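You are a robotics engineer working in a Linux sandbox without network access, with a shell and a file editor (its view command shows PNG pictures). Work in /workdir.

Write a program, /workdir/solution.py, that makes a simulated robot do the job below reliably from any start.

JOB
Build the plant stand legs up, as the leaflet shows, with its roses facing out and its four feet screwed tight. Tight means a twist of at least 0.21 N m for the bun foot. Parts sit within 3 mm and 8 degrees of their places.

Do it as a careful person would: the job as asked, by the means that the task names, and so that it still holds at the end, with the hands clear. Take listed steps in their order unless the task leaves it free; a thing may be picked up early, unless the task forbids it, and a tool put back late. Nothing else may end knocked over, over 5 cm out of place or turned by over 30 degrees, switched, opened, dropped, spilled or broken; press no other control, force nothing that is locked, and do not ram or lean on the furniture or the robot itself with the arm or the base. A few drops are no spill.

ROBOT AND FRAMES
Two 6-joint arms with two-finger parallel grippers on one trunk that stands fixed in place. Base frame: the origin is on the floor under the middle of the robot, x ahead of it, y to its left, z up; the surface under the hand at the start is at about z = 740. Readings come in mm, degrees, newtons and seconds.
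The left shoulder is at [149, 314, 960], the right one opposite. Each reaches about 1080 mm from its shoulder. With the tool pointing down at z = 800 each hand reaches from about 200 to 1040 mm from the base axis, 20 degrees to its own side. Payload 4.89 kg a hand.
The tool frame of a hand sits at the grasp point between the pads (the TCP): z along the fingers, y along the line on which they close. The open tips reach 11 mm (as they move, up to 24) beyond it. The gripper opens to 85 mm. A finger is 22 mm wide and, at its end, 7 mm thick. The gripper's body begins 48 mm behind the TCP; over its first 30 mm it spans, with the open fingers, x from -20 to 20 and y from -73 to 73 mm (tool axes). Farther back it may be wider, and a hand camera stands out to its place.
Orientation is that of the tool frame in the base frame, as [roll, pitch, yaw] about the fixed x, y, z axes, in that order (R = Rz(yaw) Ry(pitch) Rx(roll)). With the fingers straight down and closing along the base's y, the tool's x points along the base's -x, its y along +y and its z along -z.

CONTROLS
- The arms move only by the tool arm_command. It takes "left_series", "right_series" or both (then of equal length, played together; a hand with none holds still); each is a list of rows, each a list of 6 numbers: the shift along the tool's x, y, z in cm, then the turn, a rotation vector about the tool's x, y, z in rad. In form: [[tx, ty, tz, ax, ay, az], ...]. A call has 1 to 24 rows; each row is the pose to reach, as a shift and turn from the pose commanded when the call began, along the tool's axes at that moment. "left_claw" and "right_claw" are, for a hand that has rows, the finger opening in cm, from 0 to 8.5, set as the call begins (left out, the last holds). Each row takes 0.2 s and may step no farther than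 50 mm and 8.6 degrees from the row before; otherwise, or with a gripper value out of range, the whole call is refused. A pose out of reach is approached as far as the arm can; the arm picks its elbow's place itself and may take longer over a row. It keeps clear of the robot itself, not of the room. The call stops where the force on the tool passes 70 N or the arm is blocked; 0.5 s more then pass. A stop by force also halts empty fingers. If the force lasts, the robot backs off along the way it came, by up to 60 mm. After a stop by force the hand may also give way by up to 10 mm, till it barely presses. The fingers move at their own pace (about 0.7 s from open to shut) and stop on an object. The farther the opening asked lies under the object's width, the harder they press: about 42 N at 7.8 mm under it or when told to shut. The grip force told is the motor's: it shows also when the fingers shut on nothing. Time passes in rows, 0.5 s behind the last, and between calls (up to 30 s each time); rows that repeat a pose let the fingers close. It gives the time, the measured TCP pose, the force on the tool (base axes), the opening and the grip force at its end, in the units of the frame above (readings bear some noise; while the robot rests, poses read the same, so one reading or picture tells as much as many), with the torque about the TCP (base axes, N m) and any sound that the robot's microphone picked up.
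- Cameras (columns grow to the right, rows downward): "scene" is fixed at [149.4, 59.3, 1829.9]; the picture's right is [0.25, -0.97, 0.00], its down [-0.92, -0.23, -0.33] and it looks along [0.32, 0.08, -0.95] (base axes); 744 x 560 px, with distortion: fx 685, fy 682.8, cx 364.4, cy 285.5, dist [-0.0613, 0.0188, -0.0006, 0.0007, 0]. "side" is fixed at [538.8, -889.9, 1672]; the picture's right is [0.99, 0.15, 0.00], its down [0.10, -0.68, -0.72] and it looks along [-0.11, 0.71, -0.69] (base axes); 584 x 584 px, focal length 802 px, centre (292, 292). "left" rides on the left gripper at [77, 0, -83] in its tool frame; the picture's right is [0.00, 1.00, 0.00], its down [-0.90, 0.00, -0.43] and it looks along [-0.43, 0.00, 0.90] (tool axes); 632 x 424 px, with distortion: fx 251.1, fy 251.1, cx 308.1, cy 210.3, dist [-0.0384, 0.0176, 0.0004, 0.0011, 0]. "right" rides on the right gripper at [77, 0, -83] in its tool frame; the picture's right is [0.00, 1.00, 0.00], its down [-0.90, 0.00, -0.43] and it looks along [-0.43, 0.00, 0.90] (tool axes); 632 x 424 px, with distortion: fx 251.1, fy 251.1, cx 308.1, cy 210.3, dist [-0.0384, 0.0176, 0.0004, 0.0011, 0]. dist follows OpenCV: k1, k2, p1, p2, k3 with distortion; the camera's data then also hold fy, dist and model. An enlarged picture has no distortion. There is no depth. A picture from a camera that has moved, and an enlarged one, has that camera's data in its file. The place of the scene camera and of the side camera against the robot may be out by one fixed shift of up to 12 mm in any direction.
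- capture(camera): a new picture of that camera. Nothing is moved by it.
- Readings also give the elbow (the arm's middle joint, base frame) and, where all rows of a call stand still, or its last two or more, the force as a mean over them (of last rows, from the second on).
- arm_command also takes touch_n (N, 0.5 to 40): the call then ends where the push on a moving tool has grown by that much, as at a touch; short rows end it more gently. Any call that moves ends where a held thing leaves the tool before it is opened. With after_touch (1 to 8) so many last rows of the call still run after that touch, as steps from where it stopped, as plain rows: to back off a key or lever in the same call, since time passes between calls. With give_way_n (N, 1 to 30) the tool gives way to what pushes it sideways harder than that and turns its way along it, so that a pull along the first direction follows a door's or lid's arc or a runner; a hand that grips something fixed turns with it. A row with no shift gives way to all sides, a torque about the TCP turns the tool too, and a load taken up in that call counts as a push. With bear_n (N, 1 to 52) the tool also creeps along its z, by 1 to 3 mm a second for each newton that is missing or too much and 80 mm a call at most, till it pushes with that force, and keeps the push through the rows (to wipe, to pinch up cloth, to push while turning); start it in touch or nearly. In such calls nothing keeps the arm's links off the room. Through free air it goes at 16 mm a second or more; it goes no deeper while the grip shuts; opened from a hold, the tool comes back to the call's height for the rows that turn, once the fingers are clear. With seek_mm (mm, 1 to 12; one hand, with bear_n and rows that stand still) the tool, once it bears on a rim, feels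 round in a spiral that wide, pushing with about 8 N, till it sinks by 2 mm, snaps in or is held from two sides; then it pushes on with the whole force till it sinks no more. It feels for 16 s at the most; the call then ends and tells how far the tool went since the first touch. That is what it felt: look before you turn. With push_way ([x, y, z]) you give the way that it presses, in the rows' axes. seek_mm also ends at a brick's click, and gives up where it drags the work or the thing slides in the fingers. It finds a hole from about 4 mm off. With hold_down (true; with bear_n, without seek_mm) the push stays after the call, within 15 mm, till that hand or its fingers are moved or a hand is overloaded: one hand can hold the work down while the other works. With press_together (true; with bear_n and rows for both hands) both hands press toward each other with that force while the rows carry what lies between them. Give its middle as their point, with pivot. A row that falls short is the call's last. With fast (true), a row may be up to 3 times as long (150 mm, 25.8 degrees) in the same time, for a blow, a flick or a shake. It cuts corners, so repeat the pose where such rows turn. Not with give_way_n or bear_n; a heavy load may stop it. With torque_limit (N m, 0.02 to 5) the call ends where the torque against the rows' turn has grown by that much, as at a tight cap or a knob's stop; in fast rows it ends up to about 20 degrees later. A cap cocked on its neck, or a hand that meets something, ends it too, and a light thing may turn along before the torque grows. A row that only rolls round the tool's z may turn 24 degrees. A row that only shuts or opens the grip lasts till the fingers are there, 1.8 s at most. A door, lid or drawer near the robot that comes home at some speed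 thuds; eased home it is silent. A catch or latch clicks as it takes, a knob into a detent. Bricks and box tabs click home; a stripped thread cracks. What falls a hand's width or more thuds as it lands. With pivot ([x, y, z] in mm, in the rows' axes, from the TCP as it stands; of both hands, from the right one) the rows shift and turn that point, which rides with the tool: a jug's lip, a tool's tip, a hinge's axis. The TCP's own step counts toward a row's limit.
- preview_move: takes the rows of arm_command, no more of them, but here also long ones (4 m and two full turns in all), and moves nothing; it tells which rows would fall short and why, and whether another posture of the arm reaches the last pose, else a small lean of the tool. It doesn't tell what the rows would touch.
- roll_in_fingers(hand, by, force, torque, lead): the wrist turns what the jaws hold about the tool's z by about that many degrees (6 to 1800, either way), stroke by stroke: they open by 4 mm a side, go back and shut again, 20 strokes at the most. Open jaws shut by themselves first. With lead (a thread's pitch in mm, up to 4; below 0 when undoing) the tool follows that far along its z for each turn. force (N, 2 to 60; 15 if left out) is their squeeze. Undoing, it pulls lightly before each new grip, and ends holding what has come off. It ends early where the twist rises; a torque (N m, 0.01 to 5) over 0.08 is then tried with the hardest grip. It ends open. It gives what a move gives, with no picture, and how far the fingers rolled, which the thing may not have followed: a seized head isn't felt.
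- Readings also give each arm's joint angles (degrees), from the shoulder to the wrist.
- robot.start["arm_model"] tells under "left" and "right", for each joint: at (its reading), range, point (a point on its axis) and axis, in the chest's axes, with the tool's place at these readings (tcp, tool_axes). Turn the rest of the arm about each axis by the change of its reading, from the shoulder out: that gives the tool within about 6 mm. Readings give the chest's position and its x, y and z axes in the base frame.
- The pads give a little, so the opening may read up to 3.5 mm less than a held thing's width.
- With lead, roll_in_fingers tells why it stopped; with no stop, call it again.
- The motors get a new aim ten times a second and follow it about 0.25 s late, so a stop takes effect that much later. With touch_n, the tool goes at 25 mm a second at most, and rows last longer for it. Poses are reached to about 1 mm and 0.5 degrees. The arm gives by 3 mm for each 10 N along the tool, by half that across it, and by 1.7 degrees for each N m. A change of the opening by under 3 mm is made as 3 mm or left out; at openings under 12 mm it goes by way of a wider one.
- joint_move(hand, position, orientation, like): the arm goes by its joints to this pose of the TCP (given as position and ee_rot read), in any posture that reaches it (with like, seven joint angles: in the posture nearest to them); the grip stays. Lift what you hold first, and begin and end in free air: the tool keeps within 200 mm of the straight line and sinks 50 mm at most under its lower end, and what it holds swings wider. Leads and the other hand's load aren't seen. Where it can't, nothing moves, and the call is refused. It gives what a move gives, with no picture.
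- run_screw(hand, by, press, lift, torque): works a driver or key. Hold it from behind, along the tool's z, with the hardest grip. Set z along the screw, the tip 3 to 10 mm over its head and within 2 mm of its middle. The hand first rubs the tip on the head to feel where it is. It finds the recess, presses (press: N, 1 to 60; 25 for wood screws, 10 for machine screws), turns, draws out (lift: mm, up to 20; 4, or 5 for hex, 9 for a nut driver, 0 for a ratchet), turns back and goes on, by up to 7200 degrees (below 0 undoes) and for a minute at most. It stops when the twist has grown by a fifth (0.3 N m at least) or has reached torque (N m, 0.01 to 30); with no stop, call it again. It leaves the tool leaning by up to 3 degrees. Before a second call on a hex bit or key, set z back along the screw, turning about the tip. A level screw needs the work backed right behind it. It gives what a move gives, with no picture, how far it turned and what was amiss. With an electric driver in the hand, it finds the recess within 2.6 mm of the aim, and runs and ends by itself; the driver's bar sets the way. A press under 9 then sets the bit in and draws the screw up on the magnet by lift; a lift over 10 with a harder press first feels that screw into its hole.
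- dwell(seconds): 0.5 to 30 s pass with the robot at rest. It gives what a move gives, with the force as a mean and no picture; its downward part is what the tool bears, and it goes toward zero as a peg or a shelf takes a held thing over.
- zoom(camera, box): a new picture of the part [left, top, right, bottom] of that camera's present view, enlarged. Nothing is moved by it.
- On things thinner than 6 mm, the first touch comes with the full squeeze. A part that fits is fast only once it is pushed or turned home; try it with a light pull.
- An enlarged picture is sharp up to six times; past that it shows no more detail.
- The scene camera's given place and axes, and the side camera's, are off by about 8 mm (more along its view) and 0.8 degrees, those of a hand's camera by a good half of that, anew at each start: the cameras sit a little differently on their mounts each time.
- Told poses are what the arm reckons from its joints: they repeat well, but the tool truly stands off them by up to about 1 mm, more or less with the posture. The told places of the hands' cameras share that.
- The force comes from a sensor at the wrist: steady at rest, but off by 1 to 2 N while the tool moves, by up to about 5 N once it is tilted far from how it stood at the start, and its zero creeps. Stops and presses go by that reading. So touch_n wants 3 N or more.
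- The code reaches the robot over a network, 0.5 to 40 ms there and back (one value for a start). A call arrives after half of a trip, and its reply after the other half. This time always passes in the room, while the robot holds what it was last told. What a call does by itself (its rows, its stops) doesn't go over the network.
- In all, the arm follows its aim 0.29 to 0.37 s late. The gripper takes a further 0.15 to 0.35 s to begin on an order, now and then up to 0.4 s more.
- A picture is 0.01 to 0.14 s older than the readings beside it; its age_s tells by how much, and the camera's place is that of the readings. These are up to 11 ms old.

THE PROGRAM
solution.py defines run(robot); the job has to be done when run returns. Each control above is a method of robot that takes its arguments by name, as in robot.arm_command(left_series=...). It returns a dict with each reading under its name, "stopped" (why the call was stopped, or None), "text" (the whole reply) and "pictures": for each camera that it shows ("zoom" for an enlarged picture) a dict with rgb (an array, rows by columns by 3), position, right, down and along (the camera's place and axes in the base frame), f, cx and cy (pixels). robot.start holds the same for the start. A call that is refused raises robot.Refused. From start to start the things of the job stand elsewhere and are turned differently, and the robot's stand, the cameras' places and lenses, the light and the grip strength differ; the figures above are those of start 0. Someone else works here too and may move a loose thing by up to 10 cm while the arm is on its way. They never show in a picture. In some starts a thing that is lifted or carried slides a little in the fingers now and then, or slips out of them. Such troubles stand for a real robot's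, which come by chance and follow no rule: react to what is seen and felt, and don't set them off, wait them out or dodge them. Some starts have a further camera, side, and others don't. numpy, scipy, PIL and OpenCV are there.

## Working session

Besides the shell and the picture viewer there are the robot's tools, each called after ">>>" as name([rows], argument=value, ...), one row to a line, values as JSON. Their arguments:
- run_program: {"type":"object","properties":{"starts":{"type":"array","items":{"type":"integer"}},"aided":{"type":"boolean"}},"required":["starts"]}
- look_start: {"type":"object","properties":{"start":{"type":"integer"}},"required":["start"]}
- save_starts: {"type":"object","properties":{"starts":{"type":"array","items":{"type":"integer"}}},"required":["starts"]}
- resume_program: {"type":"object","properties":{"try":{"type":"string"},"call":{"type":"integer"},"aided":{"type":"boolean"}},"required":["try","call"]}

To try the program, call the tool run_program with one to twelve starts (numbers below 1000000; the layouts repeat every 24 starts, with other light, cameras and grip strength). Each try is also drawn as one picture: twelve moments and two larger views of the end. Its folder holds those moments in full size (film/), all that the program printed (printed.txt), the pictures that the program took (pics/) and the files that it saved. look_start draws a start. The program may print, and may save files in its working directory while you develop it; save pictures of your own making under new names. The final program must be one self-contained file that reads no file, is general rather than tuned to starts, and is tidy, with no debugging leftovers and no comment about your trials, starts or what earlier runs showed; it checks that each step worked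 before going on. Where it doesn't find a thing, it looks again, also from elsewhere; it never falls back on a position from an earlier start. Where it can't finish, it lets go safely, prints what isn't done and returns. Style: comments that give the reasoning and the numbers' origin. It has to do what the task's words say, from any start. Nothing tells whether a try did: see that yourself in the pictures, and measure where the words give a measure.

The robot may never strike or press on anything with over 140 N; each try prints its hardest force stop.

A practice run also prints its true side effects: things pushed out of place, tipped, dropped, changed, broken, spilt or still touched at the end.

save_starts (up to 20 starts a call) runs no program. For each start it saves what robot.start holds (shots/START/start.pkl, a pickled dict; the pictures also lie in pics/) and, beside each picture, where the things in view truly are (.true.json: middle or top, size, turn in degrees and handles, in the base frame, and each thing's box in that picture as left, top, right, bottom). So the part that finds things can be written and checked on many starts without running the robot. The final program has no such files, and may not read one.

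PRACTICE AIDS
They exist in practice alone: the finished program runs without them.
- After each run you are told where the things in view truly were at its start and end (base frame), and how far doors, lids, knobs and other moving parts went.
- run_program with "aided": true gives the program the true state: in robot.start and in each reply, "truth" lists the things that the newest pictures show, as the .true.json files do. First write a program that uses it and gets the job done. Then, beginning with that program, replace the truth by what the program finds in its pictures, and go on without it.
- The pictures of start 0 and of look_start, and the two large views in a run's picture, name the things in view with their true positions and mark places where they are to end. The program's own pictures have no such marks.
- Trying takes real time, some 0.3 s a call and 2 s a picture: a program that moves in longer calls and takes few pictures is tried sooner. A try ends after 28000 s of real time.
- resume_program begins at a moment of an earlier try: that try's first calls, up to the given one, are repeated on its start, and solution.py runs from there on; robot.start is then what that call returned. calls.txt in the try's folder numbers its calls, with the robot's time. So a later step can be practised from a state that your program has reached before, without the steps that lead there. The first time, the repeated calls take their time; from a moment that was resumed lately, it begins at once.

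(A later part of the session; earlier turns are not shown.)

>>> run_program(starts=[14])

```text
start 14: the program ran to its end; ended at 64 s after 55 calls; force stops 0; side effects: none; picture: runs/008_start14/film.png
truly, at the start (base frame, mm): stand top middle [764.0, 333.0, 828.0], turned -90.0 degrees; corner block middle [642.0, 477.0, 760.0], turned 35.0 degrees; rose apron middle [603.0, 141.0, 766.0], turned -92.0 degrees; turned leg middle [570.0, 621.0, 787.0], turned 79.0 degrees; corner block middle [561.0, 464.0, 760.0], turned -159.0 degrees; rose apron middle [673.0, 139.0, 766.0], turned -92.0 degrees; turned leg middle [591.0, 341.0, 787.0], turned -55.0 degrees; corner block middle [569.0, 259.0, 760.0], turned 133.0 degrees; rose apron middle [743.0, 137.0, 766.0], turned -92.0 degrees; turned leg middle [951.0, 696.0, 787.0], turned -53.0 degrees; corner block middle [720.0, 675.0, 760.0], turned 162.0 degrees; rose apron middle [813.0, 135.0, 766.0], turned -92.0 degrees; turned leg middle [875.0, 684.0, 787.0], turned -96.0 degrees; cross rail middle [747.0, 29.0, 746.0], turned -1.0 degrees; cross rail middle [646.0, -27.0, 746.0], turned 5.0 degrees; bun foot middle [627.0, 668.0, 753.0], turned 127.0 degrees
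truly, at the end (base frame, mm): stand top middle [764.0, 333.0, 828.0], turned -90.0 degrees; corner block middle [642.0, 477.0, 760.0], turned 35.0 degrees; rose apron middle [603.0, 141.0, 766.0], turned -92.0 degrees; turned leg middle [570.0, 621.0, 787.0], turned 79.0 degrees; corner block middle [561.0, 464.0, 760.0], turned -159.0 degrees; rose apron middle [673.0, 139.0, 766.0], turned -92.0 degrees; turned leg middle [591.0, 341.0, 787.0], turned -55.0 degrees; corner block middle [569.0, 259.0, 760.0], turned 133.0 degrees; rose apron middle [743.0, 137.0, 766.0], turned -92.0 degrees; turned leg middle [951.0, 696.0, 787.0], turned -53.0 degrees; corner block middle [720.0, 675.0, 760.0], turned 162.0 degrees; rose apron middle [813.0, 135.0, 766.0], turned -92.0 degrees; turned leg middle [875.0, 684.0, 787.0], turned -96.0 degrees; cross rail middle [747.0, 29.0, 746.0], turned -1.0 degrees; cross rail middle [646.0, -27.0, 746.0], turned 5.0 degrees; bun foot middle [627.0, 668.0, 753.0], turned 127.0 degrees
one
[0.0, -0.5, 0.0] t=33.2 [-0.2  0.3  0. ] [-0.   0.1 -0. ] [-0.1, -0.2, -0.1] None
[0.0, -0.5, 0.0] t=34.1 [-0.2  0.8  0. ] [-0.   0.1 -0. ] [-0.2, 0.0, -0.2] None
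[0.0, -0.5, 0.0] t=35.0 [-0.3  0.3 -0.2] [-0.   0.1 -0. ] [-0.6, 0.1, 0.1] None
[0.0, 0.0, 60.0] t=37.7 [-0.2  0.   0. ] [ 0.  0. -0.] [0.1, -0.5, 0.4] None
dwell          t=38.7 [-0.1  0.   0.1] [ 0.  0. -0.] [-0.2, -0.6, 0.4] None
[0.0, 0.0, 10.0] t=40.4 [ 0.1  0.1 -0.5] [-0.   0.1 -0. ] [0.2, -0.6, 0.3] None
[0.0, 0.0, 10.0] t=42.1 [ 0.3 -0.1 -0.1] [-0.   0.1 -0. ] [-0.4, -0.4, 0.1] None
[0.0, 0.0, 10.0]{'touch_n': 4} t=43.8 [-0.2  0.  -0.3] [-0.   0.1 -0. ] [-0.2, -0.5, -0.2] None
[0.0, 0.0, 10.0]{'touch_n': 4} t=45.5 [-0.1 -0.1 -0.3] [ 0.  0. -0.] [-0.4, -0.4, 0.2] None
[0.0, 0.0, -10.0] t=47.2 [ 0.2  0.  -0.3] [-0.   0.1 -0. ] [-0.3, -0.8, -0.3] None
[0.0, 0.0, -10.0] t=48.9 [ 0.1 -0.1 -0.4] [-0.   0.1 -0. ] [-0.4, 0.1, 0.1] None
[0.0, 0.0, 0.0] t=49.8 [-0.  -0.1 -0.5] [ 0.   0.1 -0.3] [-0.3, 0.1, -0.1] None
[0.0, 0.0, 0.0] t=50.7 [-0.  -0.1 -0.4] [ 0.   0.1 -0.1] [-0.3, -0.1, 0.0] None
[0.0, 0.0, 0.0] t=51.5 [-0.  -0.2 -0.4] [-0.   0.1  0.1] [-0.1, -0.2, -0.5] None
[0.0, 0.0, 0.0] t=52.4 [-0.  -0.1 -0.4] [ 0.   0.1 -0.1] [-0.7, -0.3, -0.6] None
[0.0, 0.0, 0.0] t=53.3 [-0.  -0.1 -0.4] [-0.   0.1  0.2] [-0.6, -0.3, -0.4] None
[0.0, 0.0, 0.0] t=54.2 [ 0.  -0.1 -0.4] [ 0.   0.1 -0. ] [-1.0, -0.8, -0.2] None
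[20.0, 0.0, 0.0] t=55.3 [-0.3  0.3 -0.3] [-0. -0. -0.] [-0.1, -0.3, -0.2] None
[-20.0, 0.0, 0.0] t=56.4 [0.3 0.3 0.1] [ 0.   0.1 -0. ] [-0.8, -0.4, -0.5] None
[20.0, 0.0, 0.0] t=57.5 [-0.3  0.1 -0.3] [-0. -0. -0.] [-0.3, 0.0, -0.2] None
[-20.0, 0.0, 0.0] t=58.6 [ 0.2  0.2 -0.1] [ 0.   0.1 -0. ] [-0.5, -0.6, 0.3] None
[0.0, 20.0, 0.0] t=59.7 [ 0.  -0.2 -0.2] [ 0.1  0.1 -0. ] [-0.2, -0.6, -0.3] None
[0.0, -20.0, 0.0] t=60.8 [ 0.2 -0.1 -0.1] [ 0.   0.1 -0. ] [-0.5, 0.0, 0.8] None
[ 600.   334.5 1055. ] [ 4.296e-01  3.000e-04 -9.030e-01] [-1.e-03  1.e+00 -1.e-04] [676.1, 334.3, 971.0] [-180.0, -0.1, -180.0]
dwell          t=61.8 [ 0.2 -0.2 -0.2] [ 0.   0.1 -0. ] [-0.6, 0.2, 0.8] None
[ 600.   334.6 1055. ] [ 4.298e-01 -4.000e-04 -9.029e-01] [-9.e-04  1.e+00 -9.e-04] [676.1, 334.2, 971.1] [-180.0, -0.1, -180.0]
dwell          t=62.8 [ 0.2 -0.2 -0.2] [ 0.   0.1 -0. ] [-0.6, 0.2, 0.7] None
[ 600.   334.6 1055. ] [ 4.297e-01 -4.000e-04 -9.030e-01] [-9.e-04  1.e+00 -9.e-04] [676.1, 334.2, 971.1] [-180.0, -0.1, -180.0]
dwell          t=63.8 [ 0.2 -0.2 -0.2] [ 0.   0.1 -0. ] [-0.5, 0.4, 0.6] None
```

```bash
cd /workdir; cat runs/008_start14/printed.txt
```

```text
dwell          t=1.1 [0.1 0.1 0. ] [ 0.  0. -0.] [-0.2, 0.1, -0.1] None
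[-250.0, -180.0, 0.0] t=3.5 [ 0.1 -0.6 -0.3] [-0.   0.1 -0. ] [-0.2, -0.3, -0.3] None
dwell          t=4.5 [-0.1 -0.4  0. ] [-0.   0.1 -0. ] [-0.3, -0.3, -0.3] None
dwell          t=5.5 [-0.1 -0.4  0. ] [-0.   0.1 -0. ] [0.0, -0.2, -0.3] None
dwell          t=8.1 [-0.1 -0.4  0. ] [-0.   0.1 -0. ] [0.1, -0.1, -0.1] None
dwell          t=13.6 [-0.1 -0.4  0. ] [-0.   0.1 -0. ] [0.0, -0.1, -0.6] None
[0.0, 0.0, 0.0] t=14.4 [-0.1 -0.4  0. ] [-0.   0.1 -0. ] [0.1, -0.1, -0.3] None
[0.0, 0.0, 0.0] t=15.3 [-0.1 -0.4  0. ] [-0.   0.1 -0. ] [0.0, 0.0, -0.4] None
[0.0, 0.0, 0.0] t=17.2 [-0.1 -0.4  0. ] [-0.   0.1 -0. ] [0.1, -0.1, -0.1] None
[0.3, 0.0, 0.0] t=18.1 [-0.4 -0.4  0. ] [-0.   0.1 -0. ] [0.0, -0.2, -0.3] None
[0.3, 0.0, 0.0] t=19.0 [-0.7 -0.4  0. ] [-0.   0.1 -0. ] [0.0, -0.1, -0.3] None
[0.3, 0.0, 0.0] t=19.9 [ 0.1 -0.5 -0.1] [-0.   0.1 -0. ] [-0.4, 0.4, -0.5] None
[0.3, 0.0, 0.0] t=20.8 [ 0.2  0.5 -0.1] [-0.   0.1 -0. ] [-0.2, -0.3, 0.2] None
[0.3, 0.0, 0.0] t=21.7 [-0.1  0.4 -0.1] [-0.   0.1 -0. ] [-0.3, -0.5, -0.3] None
[0.3, 0.0, 0.0] t=22.6 [-0.4  0.4 -0.1] [-0.   0.1 -0. ] [-0.3, -0.6, 0.0] None
[-0.3, 0.0, 0.0] t=23.5 [-0.1  0.4 -0.1] [-0.   0.1 -0. ] [0.0, -0.4, -0.4] None
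[-0.3, 0.0, 0.0] t=24.4 [ 0.2  0.4 -0.1] [-0.   0.1 -0. ] [-0.2, -0.4, -0.2] None
[-0.3, 0.0, 0.0] t=25.2 [ 0.5  0.4 -0.1] [-0.   0.1 -0. ] [-0.2, -0.3, -0.1] None
[-0.3, 0.0, 0.0] t=26.1 [ 0.8  0.4 -0.1] [-0.   0.1 -0. ] [-0.3, -0.2, -0.1] None
[-0.3, 0.0, 0.0] t=27.0 [-0.2 -0.1 -0.1] [-0.   0.1 -0. ] [-0.2, 0.0, -0.4] None
[-0.3, 0.0, 0.0] t=27.9 [ 0.2  0.  -0.2] [-0.   0.1 -0. ] [-0.3, 0.2, -0.3] None
[0.0, 0.5, 0.0] t=28.8 [ 0.2 -0.5 -0.2] [-0.   0.1 -0. ] [-0.5, 0.3, -0.3] None
[0.0, 0.5, 0.0] t=29.7 [-0.3  0.4 -0.3] [-0.   0.1 -0. ] [-0.8, 0.1, -0.1] None
[0.0, 0.5, 0.0] t=30.6 [-0.3 -0.1 -0.3] [-0.   0.1 -0. ] [-0.9, -0.1, 0.1] None
[0.0, 0.5, 0.0] t=31.5 [-0.1  0.2 -0.2] [-0.   0.1 -0. ] [0.1, -0.6, 0.0] None
[0.0, -0.5, 0.0] t=32.4 [-0.1  0.7 -0.2] [-0.   0.1 -0. ] [0.0, -0.5, 0.1] None
[0.0, -0.5, 0.0] t=33.2 [-0.2  0.3  0. ] [-0.   0.1 -0. ] [-0.1, -0.2, -0.1] None
[0.0, -0.5, 0.0] t=34.1 [-0.2  0.8  0. ] [-0.   0.1 -0. ] [-0.2, 0.0, -0.2] None
[0.0, -0.5, 0.0] t=35.0 [-0.3  0.3 -0.2] [-0.   0.1 -0. ] [-0.6, 0.1, 0.1] None
[0.0, 0.0, 60.0] t=37.7 [-0.2  0.   0. ] [ 0.  0. -0.] [0.1, -0.5, 0.4] None
dwell          t=38.7 [-0.1  0.   0.1] [ 0.  0. -0.] [-0.2, -0.6, 0.4] None
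[0.0, 0.0, 10.0] t=40.4 [ 0.1  0.1 -0.5] [-0.   0.1 -0. ] [0.2, -0.6, 0.3] None
[0.0, 0.0, 10.0] t=42.1 [ 0.3 -0.1 -0.1] [-0.   0.1 -0. ] [-0.4, -0.4, 0.1] None
[0.0, 0.0, 10.0]{'touch_n': 4} t=43.8 [-0.2  0.  -0.3] [-0.   0.1 -0. ] [-0.2, -0.5, -0.2] None
[0.0, 0.0, 10.0]{'touch_n': 4} t=45.5 [-0.1 -0.1 -0.3] [ 0.  0. -0.] [-0.4, -0.4, 0.2] None
[0.0, 0.0, -10.0] t=47.2 [ 0.2  0.  -0.3] [-0.   0.1 -0. ] [-0.3, -0.8, -0.3] None
[0.0, 0.0, -10.0] t=48.9 [ 0.1 -0.1 -0.4] [-0.   0.1 -0. ] [-0.4, 0.1, 0.1] None
[0.0, 0.0, 0.0] t=49.8 [-0.  -0.1 -0.5] [ 0.   0.1 -0.3] [-0.3, 0.1, -0.1] None
[0.0, 0.0, 0.0] t=50.7 [-0.  -0.1 -0.4] [ 0.   0.1 -0.1] [-0.3, -0.1, 0.0] None
[0.0, 0.0, 0.0] t=51.5 [-0.  -0.2 -0.4] [-0.   0.1  0.1] [-0.1, -0.2, -0.5] None
[0.0, 0.0, 0.0] t=52.4 [-0.  -0.1 -0.4] [ 0.   0.1 -0.1] [-0.7, -0.3, -0.6] None
[0.0, 0.0, 0.0] t=53.3 [-0.  -0.1 -0.4] [-0.   0.1  0.2] [-0.6, -0.3, -0.4] None
[0.0, 0.0, 0.0] t=54.2 [ 0.  -0.1 -0.4] [ 0.   0.1 -0. ] [-1.0, -0.8, -0.2] None
[20.0, 0.0, 0.0] t=55.3 [-0.3  0.3 -0.3] [-0. -0. -0.] [-0.1, -0.3, -0.2] None
[-20.0, 0.0, 0.0] t=56.4 [0.3 0.3 0.1] [ 0.   0.1 -0. ] [-0.8, -0.4, -0.5] None
[20.0, 0.0, 0.0] t=57.5 [-0.3  0.1 -0.3] [-0. -0. -0.] [-0.3, 0.0, -0.2] None
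[-20.0, 0.0, 0.0] t=58.6 [ 0.2  0.2 -0.1] [ 0.   0.1 -0. ] [-0.5, -0.6, 0.3] None
[0.0, 20.0, 0.0] t=59.7 [ 0.  -0.2 -0.2] [ 0.1  0.1 -0. ] [-0.2, -0.6, -0.3] None
[0.0, -20.0, 0.0] t=60.8 [ 0.2 -0.1 -0.1] [ 0.   0.1 -0. ] [-0.5, 0.0, 0.8] None
[ 600.   334.5 1055. ] [ 4.296e-01  3.000e-04 -9.030e-01] [-1.e-03  1.e+00 -1.e-04] [676.1, 334.3, 971.0] [-180.0, -0.1, -180.0]
dwell          t=61.8 [ 0.2 -0.2 -0.2] [ 0.   0.1 -0. ] [-0.6, 0.2, 0.8] None
[ 600.   334.6 1055. ] [ 4.298e-01 -4.000e-04 -9.029e-01] [-9.e-04  1.e+00 -9.e-04] [676.1, 334.2, 971.1] [-180.0, -0.1, -180.0]
dwell          t=62.8 [ 0.2 -0.2 -0.2] [ 0.   0.1 -0. ] [-0.6, 0.2, 0.7] None
[ 600.   334.6 1055. ] [ 4.297e-01 -4.000e-04 -9.030e-01] [-9.e-04  1.e+00 -9.e-04] [676.1, 334.2, 971.1] [-180.0, -0.1, -180.0]
dwell          t=63.8 [ 0.2 -0.2 -0.2] [ 0.   0.1 -0. ] [-0.5, 0.4, 0.6] None
```

```bash
cd /workdir; cat > /tmp/rect.py <<'EOF'
import pickle, numpy as np, cv2, json, glob
from PIL import Image
def proj(p,X):
    q=(X-p['position'])@np.c_[p['right'],p['down'],p['along']]
    x=q[...,0]/q[...,2]; y=q[...,1]/q[...,2]
    if 'dist' in p:
        k1,k2,p1,p2,k3=p['dist']; r=x*x+y*y; g=1+k1*r+k2*r*r
        x,y=x*g+2*p1*x*y+p2*(r+2*x*x),y*g+p1*(r+2*y*y)+2*p2*x*y
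    return np.stack([p['cx']+p['f']*x,p['cy']+p.get('fy',p['f'])*y],-1)
out=[]
for s in range(24):
    p=pickle.load(open(f'shots/{s}/start.pkl','rb'))['pictures']['scene']
    xs=np.arange(0,1500,2.); ys=np.arange(-1100,1100,2.)
    X=np.stack(np.meshgrid(xs,ys,indexing='ij')+(np.full((len(xs),len(ys)),740.),),-1)
    uv=proj(p,X).astype(np.float32)
    im=cv2.remap(p['rgb'],uv[...,0],uv[...,1],cv2.INTER_LINEAR)
    g=cv2.GaussianBlur(im,(0,0),1.5).astype(float)
    # table: dark & low chroma
    lum=g.mean(-1); m=((g[...,0]-g[...,2])<0.10*lum+2)&(lum<135)&(lum>35)
    if s==10: m=((g[...,0]-g[...,2])<0.3*lum+2)&(lum<135)&(lum>35)
    m=cv2.morphologyEx(m.astype(np.uint8),cv2.MORPH_OPEN,np.ones((5,5)))
    gx=cv2.Sobel(lum,cv2.CV_64F,1,0); gy=cv2.Sobel(lum,cv2.CV_64F,0,1)
    out.append(im[::-1,::-1])
    np.save(f'/tmp/rect{s}.npy',im)
M=np.vstack([np.hstack([cv2.resize(o,None,fx=.33,fy=.33,interpolation=cv2.INTER_AREA) for o in out[i*6:i*6+6]]) for i in range(4)])
Image.fromarray(M).save('pics/m.png')
EOF
python3 /tmp/rect.py
```

```text
(no output)
```

View /workdir/pics/m.png

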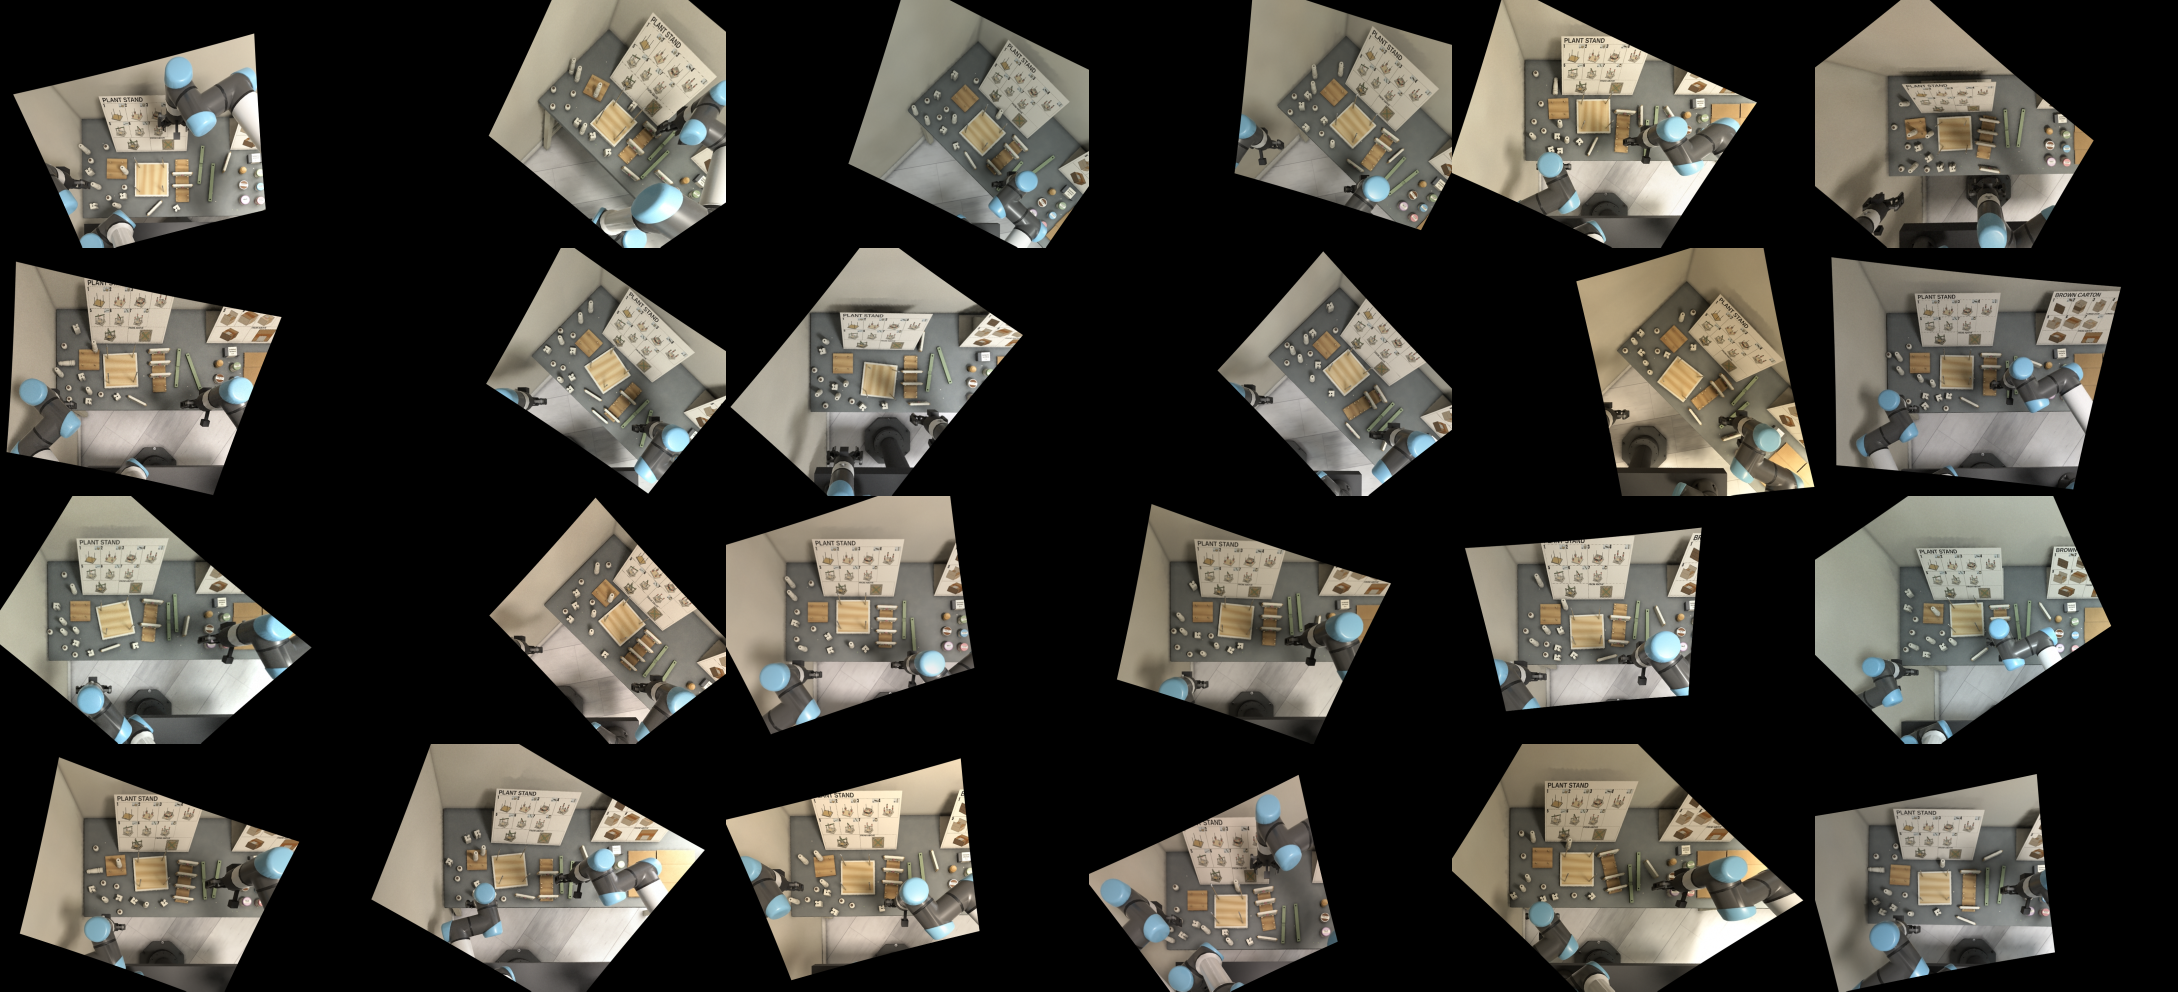

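```bash
cd /workdir; cat > /tmp/ortho.py <<'EOF'
import pickle, numpy as np, cv2, sys
from PIL import Image, ImageDraw
def load(n): return pickle.load(open(f'runs/007_start14/{n}.pkl','rb'))
def proj(p,X):
    q=(X-p['position'])@np.c_[p['right'],p['down'],p['along']]
    return np.stack([p['cx']+p['f']*q[...,0]/q[...,2]-.5,p['cy']+p['f']*q[...,1]/q[...,2]-.5],-1)
def plane(p,o,a,b,ra,rb,s,grid=10):
    A,B=np.meshgrid(np.arange(ra[0],ra[1],1/s),np.arange(rb[0],rb[1],1/s))
    X=np.array(o)+A[...,None]*np.array(a)+B[...,None]*np.array(b)
    uv=proj(p,X).astype(np.float32); im=Image.fromarray(cv2.remap(p['rgb'],uv[...,0],uv[...,1],cv2.INTER_CUBIC)); d=ImageDraw.Draw(im,'RGBA')
    for x in range(int(np.ceil(ra[0]/grid))*grid,int(ra[1]),grid):
        d.line([((x-ra[0])*s,0),((x-ra[0])*s,im.height)],fill=(255,0,0,90)); d.text(((x-ra[0])*s+1,1),str(x),fill=(255,0,0))
    for y in range(int(np.ceil(rb[0]/grid))*grid,int(rb[1]),grid):
        d.line([(0,(y-rb[0])*s),(im.width,(y-rb[0])*s)],fill=(255,0,0,90)); d.text((1,(y-rb[0])*s+1),str(y),fill=(255,0,0))
    return im
if __name__=='__main__':
    ims=[]
    p,r=load('g_y'); ims.append(plane(p,r['left_position'],[-1,0,0],[0,0,1],(-75,115),(-30,170),3,20))
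    for n in ['g_x85','g_x45','g_x16']:
        p,r=load(n); print(r['left_opening']); ims.append(plane(p,r['left_position'],[-1,0,0],[0,0,1],(-90,90),(-30,170),3,20))
    M=Image.new('RGB',(sum(i.width for i in ims),600)); x=0
    for i in ims: M.paste(i,(x,0)); x+=i.width
    M.save('pics/m.png')
EOF
python3 /tmp/ortho.py
```

```text
85.3
45.1
16.4
```

View /workdir/pics/m.png

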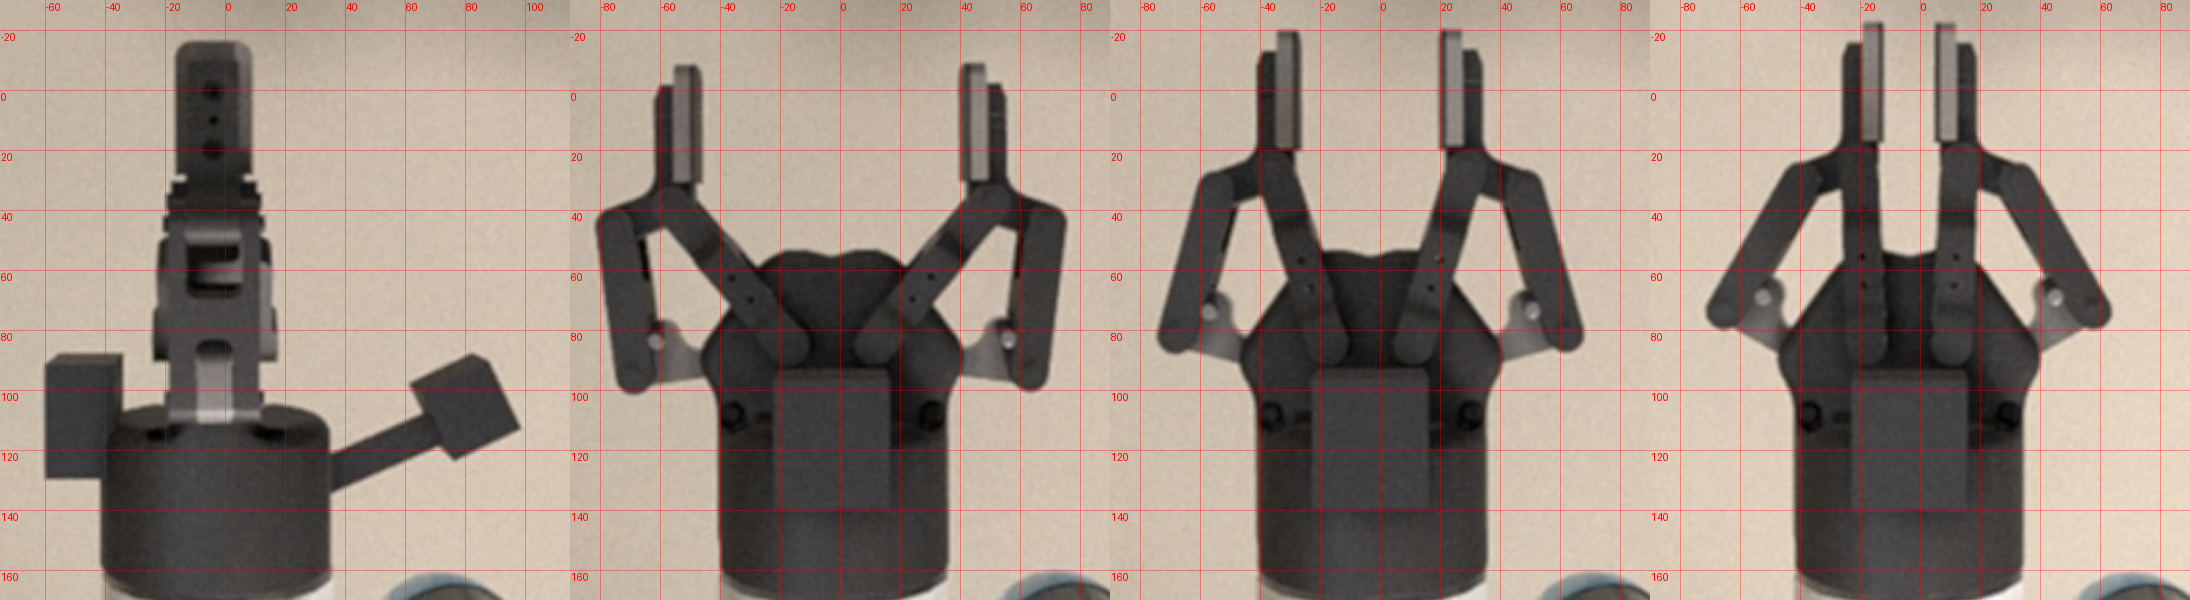

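```bash
cd /workdir; cat > /tmp/bench.py <<'EOF'
import pickle, numpy as np, cv2, json, glob, time
from PIL import Image
def proj(p,X):
    q=(X-p['position'])@np.c_[p['right'],p['down'],p['along']]
    x=q[...,0]/q[...,2]; y=q[...,1]/q[...,2]
    if 'dist' in p:
        k1,k2,p1,p2,k3=p['dist']; r=np.minimum(x*x+y*y,1.5); g=1+k1*r+k2*r*r
        x,y=x*g+2*p1*x*y+p2*(r+2*x*x),y*g+p1*(r+2*y*y)+2*p2*x*y
    return np.stack([p['cx']+p['f']*x-.5,p['cy']+p.get('fy',p['f'])*y-.5],-1)
def rect(p,img,o,ang,us,vs,z=740.):
    c,s=np.cos(ang),np.sin(ang)
    U,V=np.meshgrid(us,vs,indexing='ij')
    X=np.stack([o[0]+U*c-V*s,o[1]+U*s+V*c,U*0+z],-1)
    uv=proj(p,X).astype(np.float32)
    return cv2.remap(img,uv[...,0],uv[...,1],cv2.INTER_LINEAR,borderValue=np.nan if img.dtype==np.float32 else 0)
def find(p):
    L=np.log(cv2.GaussianBlur(p['rgb'].astype(np.float32).mean(-1),(0,0),1)+10)
    def tryit(angs,st):
        best=(-1e9,)
        for a in angs:
            us=np.arange(-100,1500,st); vs=np.arange(-900,1300,st)
            I=rect(p,L,(0,0),np.radians(a),us,vs)
            gu=np.nan_to_num(np.clip(np.gradient(I,axis=0)/.06,-1,1)); gv=np.nan_to_num(np.clip(np.gradient(I,axis=1)/.06,-1,1))
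            n=int(round(600/st)); m=int(900/st)
            cl=np.cumsum(gv,0); cf=np.cumsum(gu,1)
            left=(cl[n:]-cl[:-n])[:,m:]; line=cf[:,m:]-cf[:,:-m]
            S=left+line[n:]*.5-line[:-n]
            i,j=np.unravel_index(S.argmax(),S.shape)
            if S[i,j]*st>best[0]: best=(S[i,j]*st,a,us[i],vs[j+m])
        return best
    b=tryit(np.arange(-70,71,2.),8.)
    return tryit(b[1]+np.arange(-1.5,1.6,.25),3.)
out=[];res={}
for s in range(24):
    p=pickle.load(open(f'shots/{s}/start.pkl','rb'))['pictures']['scene']
    t=time.time(); sc,a,u,v=find(p); c,sn=np.cos(np.radians(a)),np.sin(np.radians(a)); o=(u*c-v*sn,u*sn+v*c)
    print(s,round(sc),a,np.round(o),round(time.time()-t,1)); res[s]=(o,a)
    out.append(rect(p,p['rgb'],o,np.radians(a),np.arange(660,-40,-3.),np.arange(40,-1060,-3.)))
pickle.dump(res,open('/tmp/bench.pkl','wb'))
M=np.vstack([np.hstack(out[i*6:i*6+6]) for i in range(4)])
Image.fromarray(M).save('pics/m.png')
EOF
python3 /tmp/bench.py
```

```text
0 592 -2.5 [180. 629.] 0.4
1 955 -44.5 [877.  51.] 0.4
2 1518 -45.5 [833.   4.] 0.4
3 1291 -44.25 [855. -37.] 0.4
4 1210 -0.25 [521. 664.] 0.4
5 907 -0.5 [479. 659.] 0.4
6 1132 0.5 [508. 757.] 0.4
7 1397 -44.5 [845.  78.] 0.4
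8 1260 0.0 [506. 591.] 0.4
9 1550 -45.75 [842.  13.] 0.4
10 1409 -45.25 [876. 105.] 0.4
11 1152 0.0 [500. 669.] 0.4
12 1651 0.25 [499. 815.] 0.4
13 1435 -45.0 [844.   5.] 0.4
14 1202 0.0 [494. 735.] 0.4
15 1541 -0.25 [497. 610.] 0.4
16 1307 1.25 [470. 697.] 0.4
17 1433 0.25 [470. 584.] 0.4
18 1590 0.25 [446. 593.] 0.4
19 1561 0.0 [506. 612.] 0.4
20 1269 0.5 [449. 706.] 0.4
21 1295 0.5 [249. 626.] 0.4
22 1553 -0.5 [510. 758.] 0.4
23 1535 -1.25 [412. 789.] 0.4
```

View /workdir/pics/m.png

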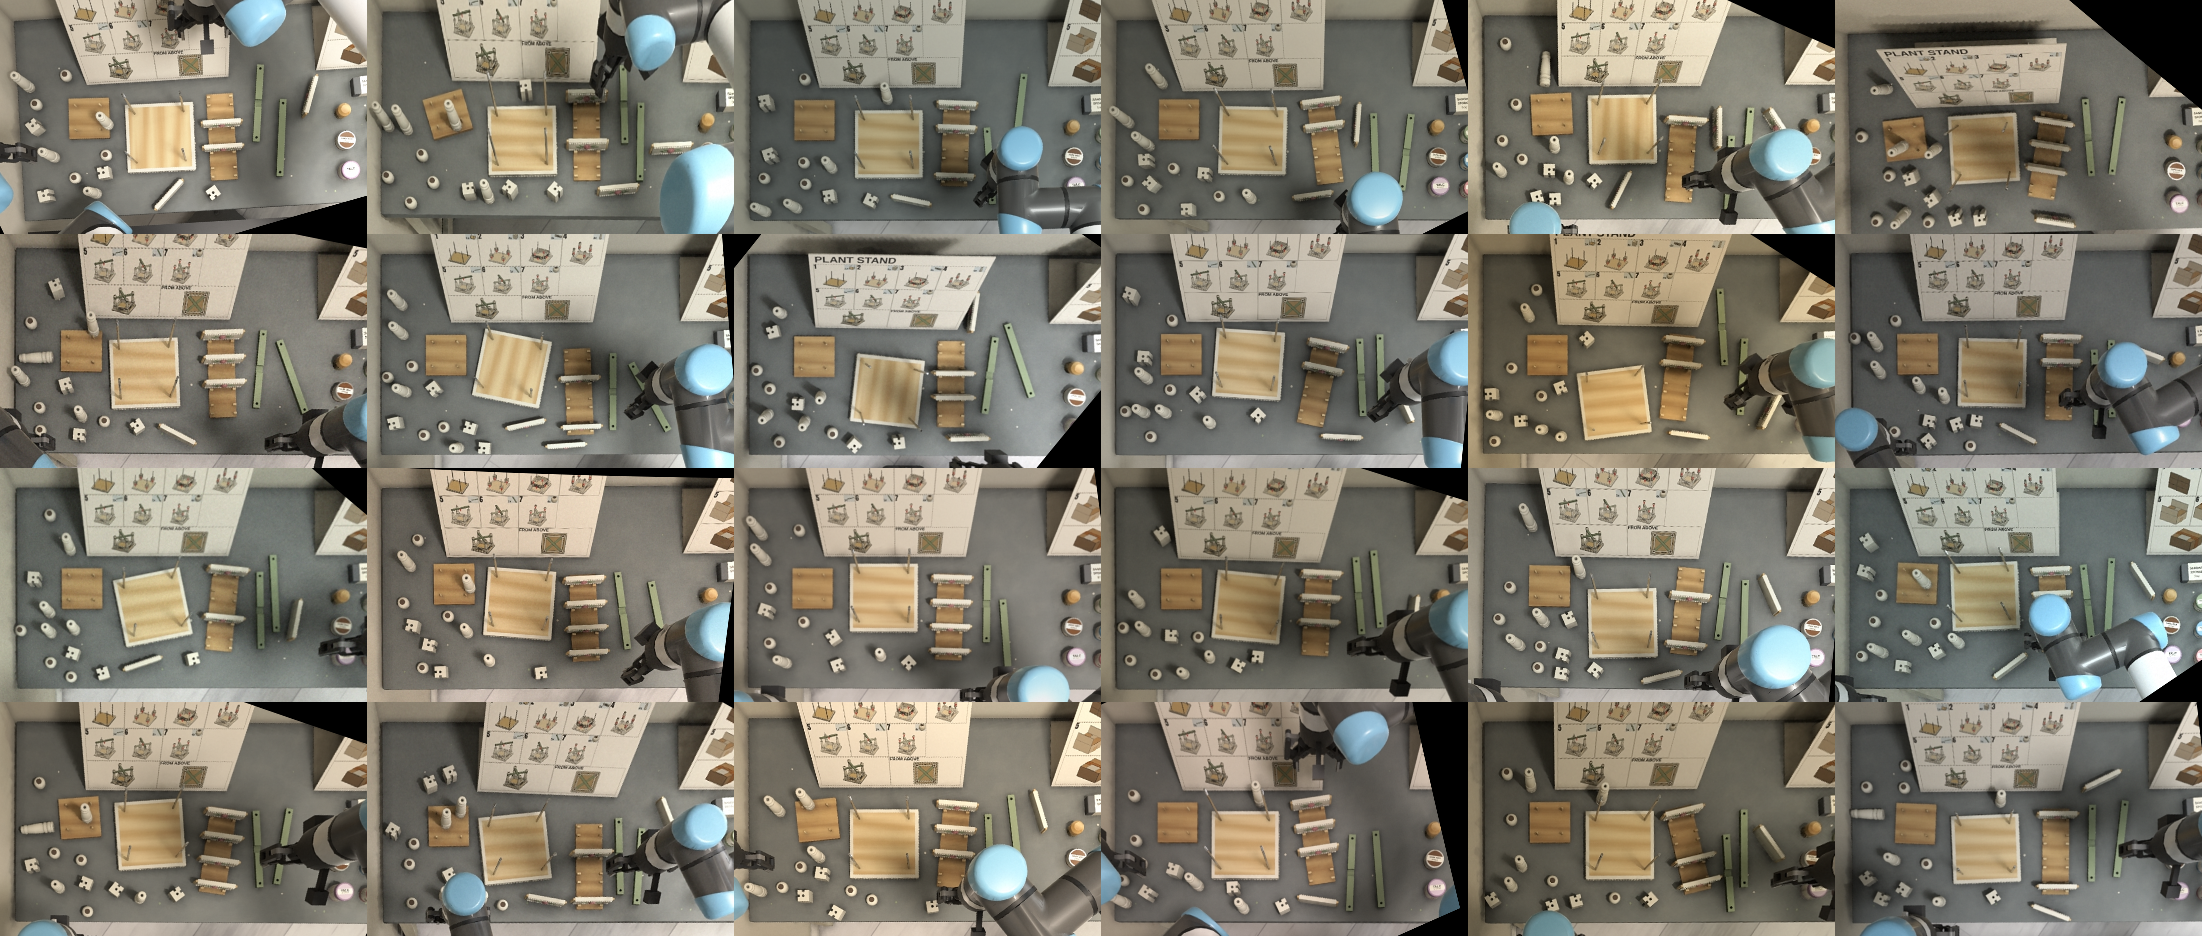

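```bash
cd /workdir; python3 - <<'EOF'
import pickle,numpy as np
from PIL import Image, ImageDraw
d=pickle.load(open('shots/13/start.pkl','rb'))
M=Image.new('RGB',(2100,900))
def grid(a,s):
    im=Image.fromarray(a).resize((int(a.shape[1]*s),int(a.shape[0]*s)),Image.BICUBIC); dr=ImageDraw.Draw(im,'RGBA')
    for x in range(0,a.shape[1],50): dr.line([(x*s,0),(x*s,im.height)],fill=(255,0,0,70)); dr.text((x*s+1,1),str(x),fill=(255,0,0))
    for y in range(0,a.shape[0],50): dr.line([(0,y*s),(im.width,y*s)],fill=(255,0,0,70)); dr.text((1,y*s+1),str(y),fill=(255,0,0))
    return im
p=pickle.load(open('runs/007_start14/scene.pkl','rb'))[0]; M.paste(grid(p['rgb'],1.5),(0,0))
p=pickle.load(open('runs/007_start14/side.pkl','rb'))[0]; M.paste(grid(p['rgb'],1.5),(1130,0))
M.save('pics/m.png')
EOF
```

```text
(no output)
```

View /workdir/pics/m.png

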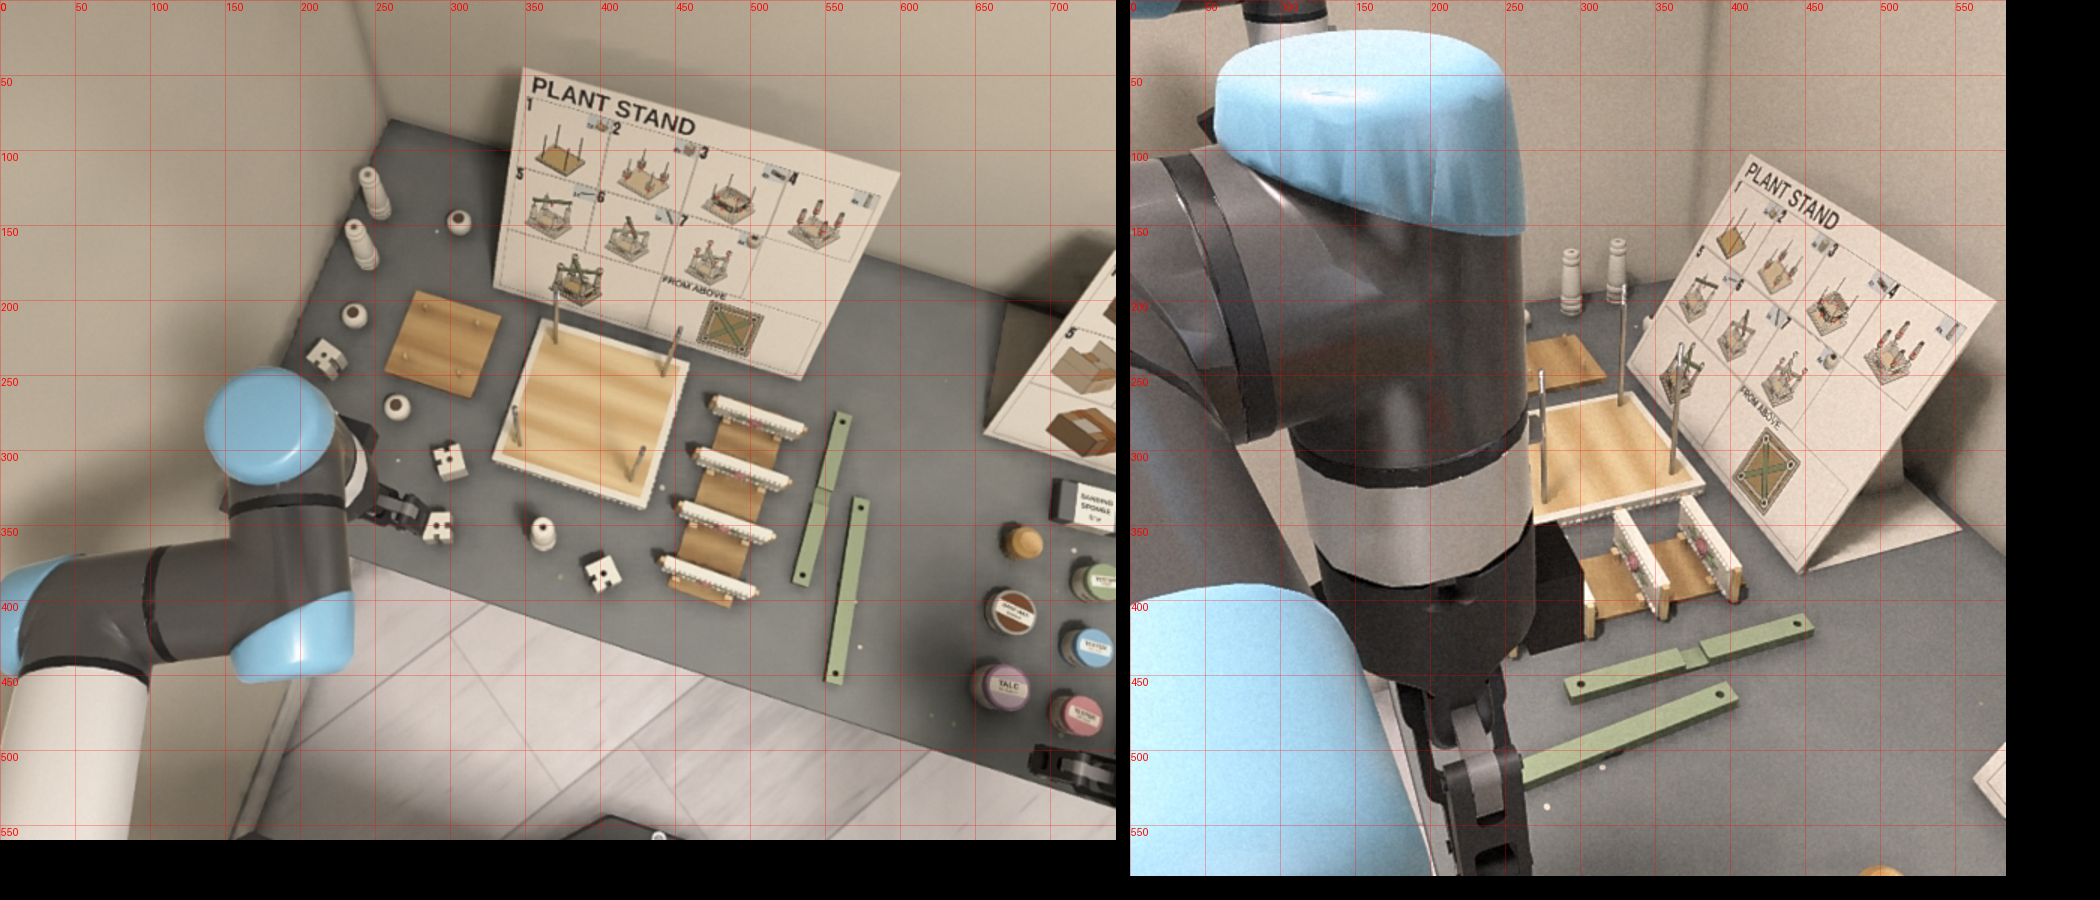

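```bash
cd /workdir; python3 - <<'EOF'
import pickle,numpy as np,cv2
a=pickle.load(open('runs/007_start14/scene.pkl','rb'))[0]; b=pickle.load(open('runs/007_start14/side.pkl','rb'))[0]
def ray(p,u,v):
    K=np.array([[p['f'],0,p['cx']],[0,p.get('fy',p['f']),p['cy']],[0,0,1]])
    x,y=cv2.undistortPoints(np.array([[[u,v]]],float),K,np.array(p.get('dist',np.zeros(5)),float))[0,0]
    d=x*p['right']+y*p['down']+p['along']; return p['position'],d/np.linalg.norm(d)
def tri(*rs):
    A=sum(np.eye(3)-np.outer(d,d) for o,d in rs); B=sum((np.eye(3)-np.outer(d,d))@o for o,d in rs); return np.linalg.solve(A,B)
for n,s,t in [('TL',(524,67),(1748,154)),('TR',(901,172),(1997,301)),('BR',(801,379),(1799,574)),('BL',(494,287),(1627,364))]:
    print(n,tri(ray(a,s[0]/1.5,s[1]/1.5),ray(b,(t[0]-1130)/1.5,t[1]/1.5)).round())
def onz(p,u,v,z):
    o,d=ray(p,u/1.5,v/1.5); return (o+d*(z-o[2])/d[2]).round()
print('foot',onz(b,1961-1130,530,740),onz(b,1799-1130,574,740),'2nd leaflet BL',onz(a,985,433,740),'bench corner',onz(a,389,119,740))
print('cans',onz(a,1001,688,780),onz(a,1010,612,770),onz(a,1024,542,780),onz(a,1055,480,770))
print('wall/floor',onz(a,290,745,0),onz(a,250,835,0))
EOF
```

```text
TL [1036.  501. 1016.]
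TR [1036.   85. 1017.]
BR [888.  84. 759.]
BL [888. 499. 761.]
foot [1099.  100.  740.] [906. 101. 740.] 2nd leaflet BL [ 895. -165.  740.] bench corner [1093.  733.  740.]
cans [ 581. -224.  780.] [ 672. -223.  770.] [ 758. -219.  780.] [ 850. -248.  770.]
wall/floor [140. 721.   0.] [-42. 733.   0.]
```

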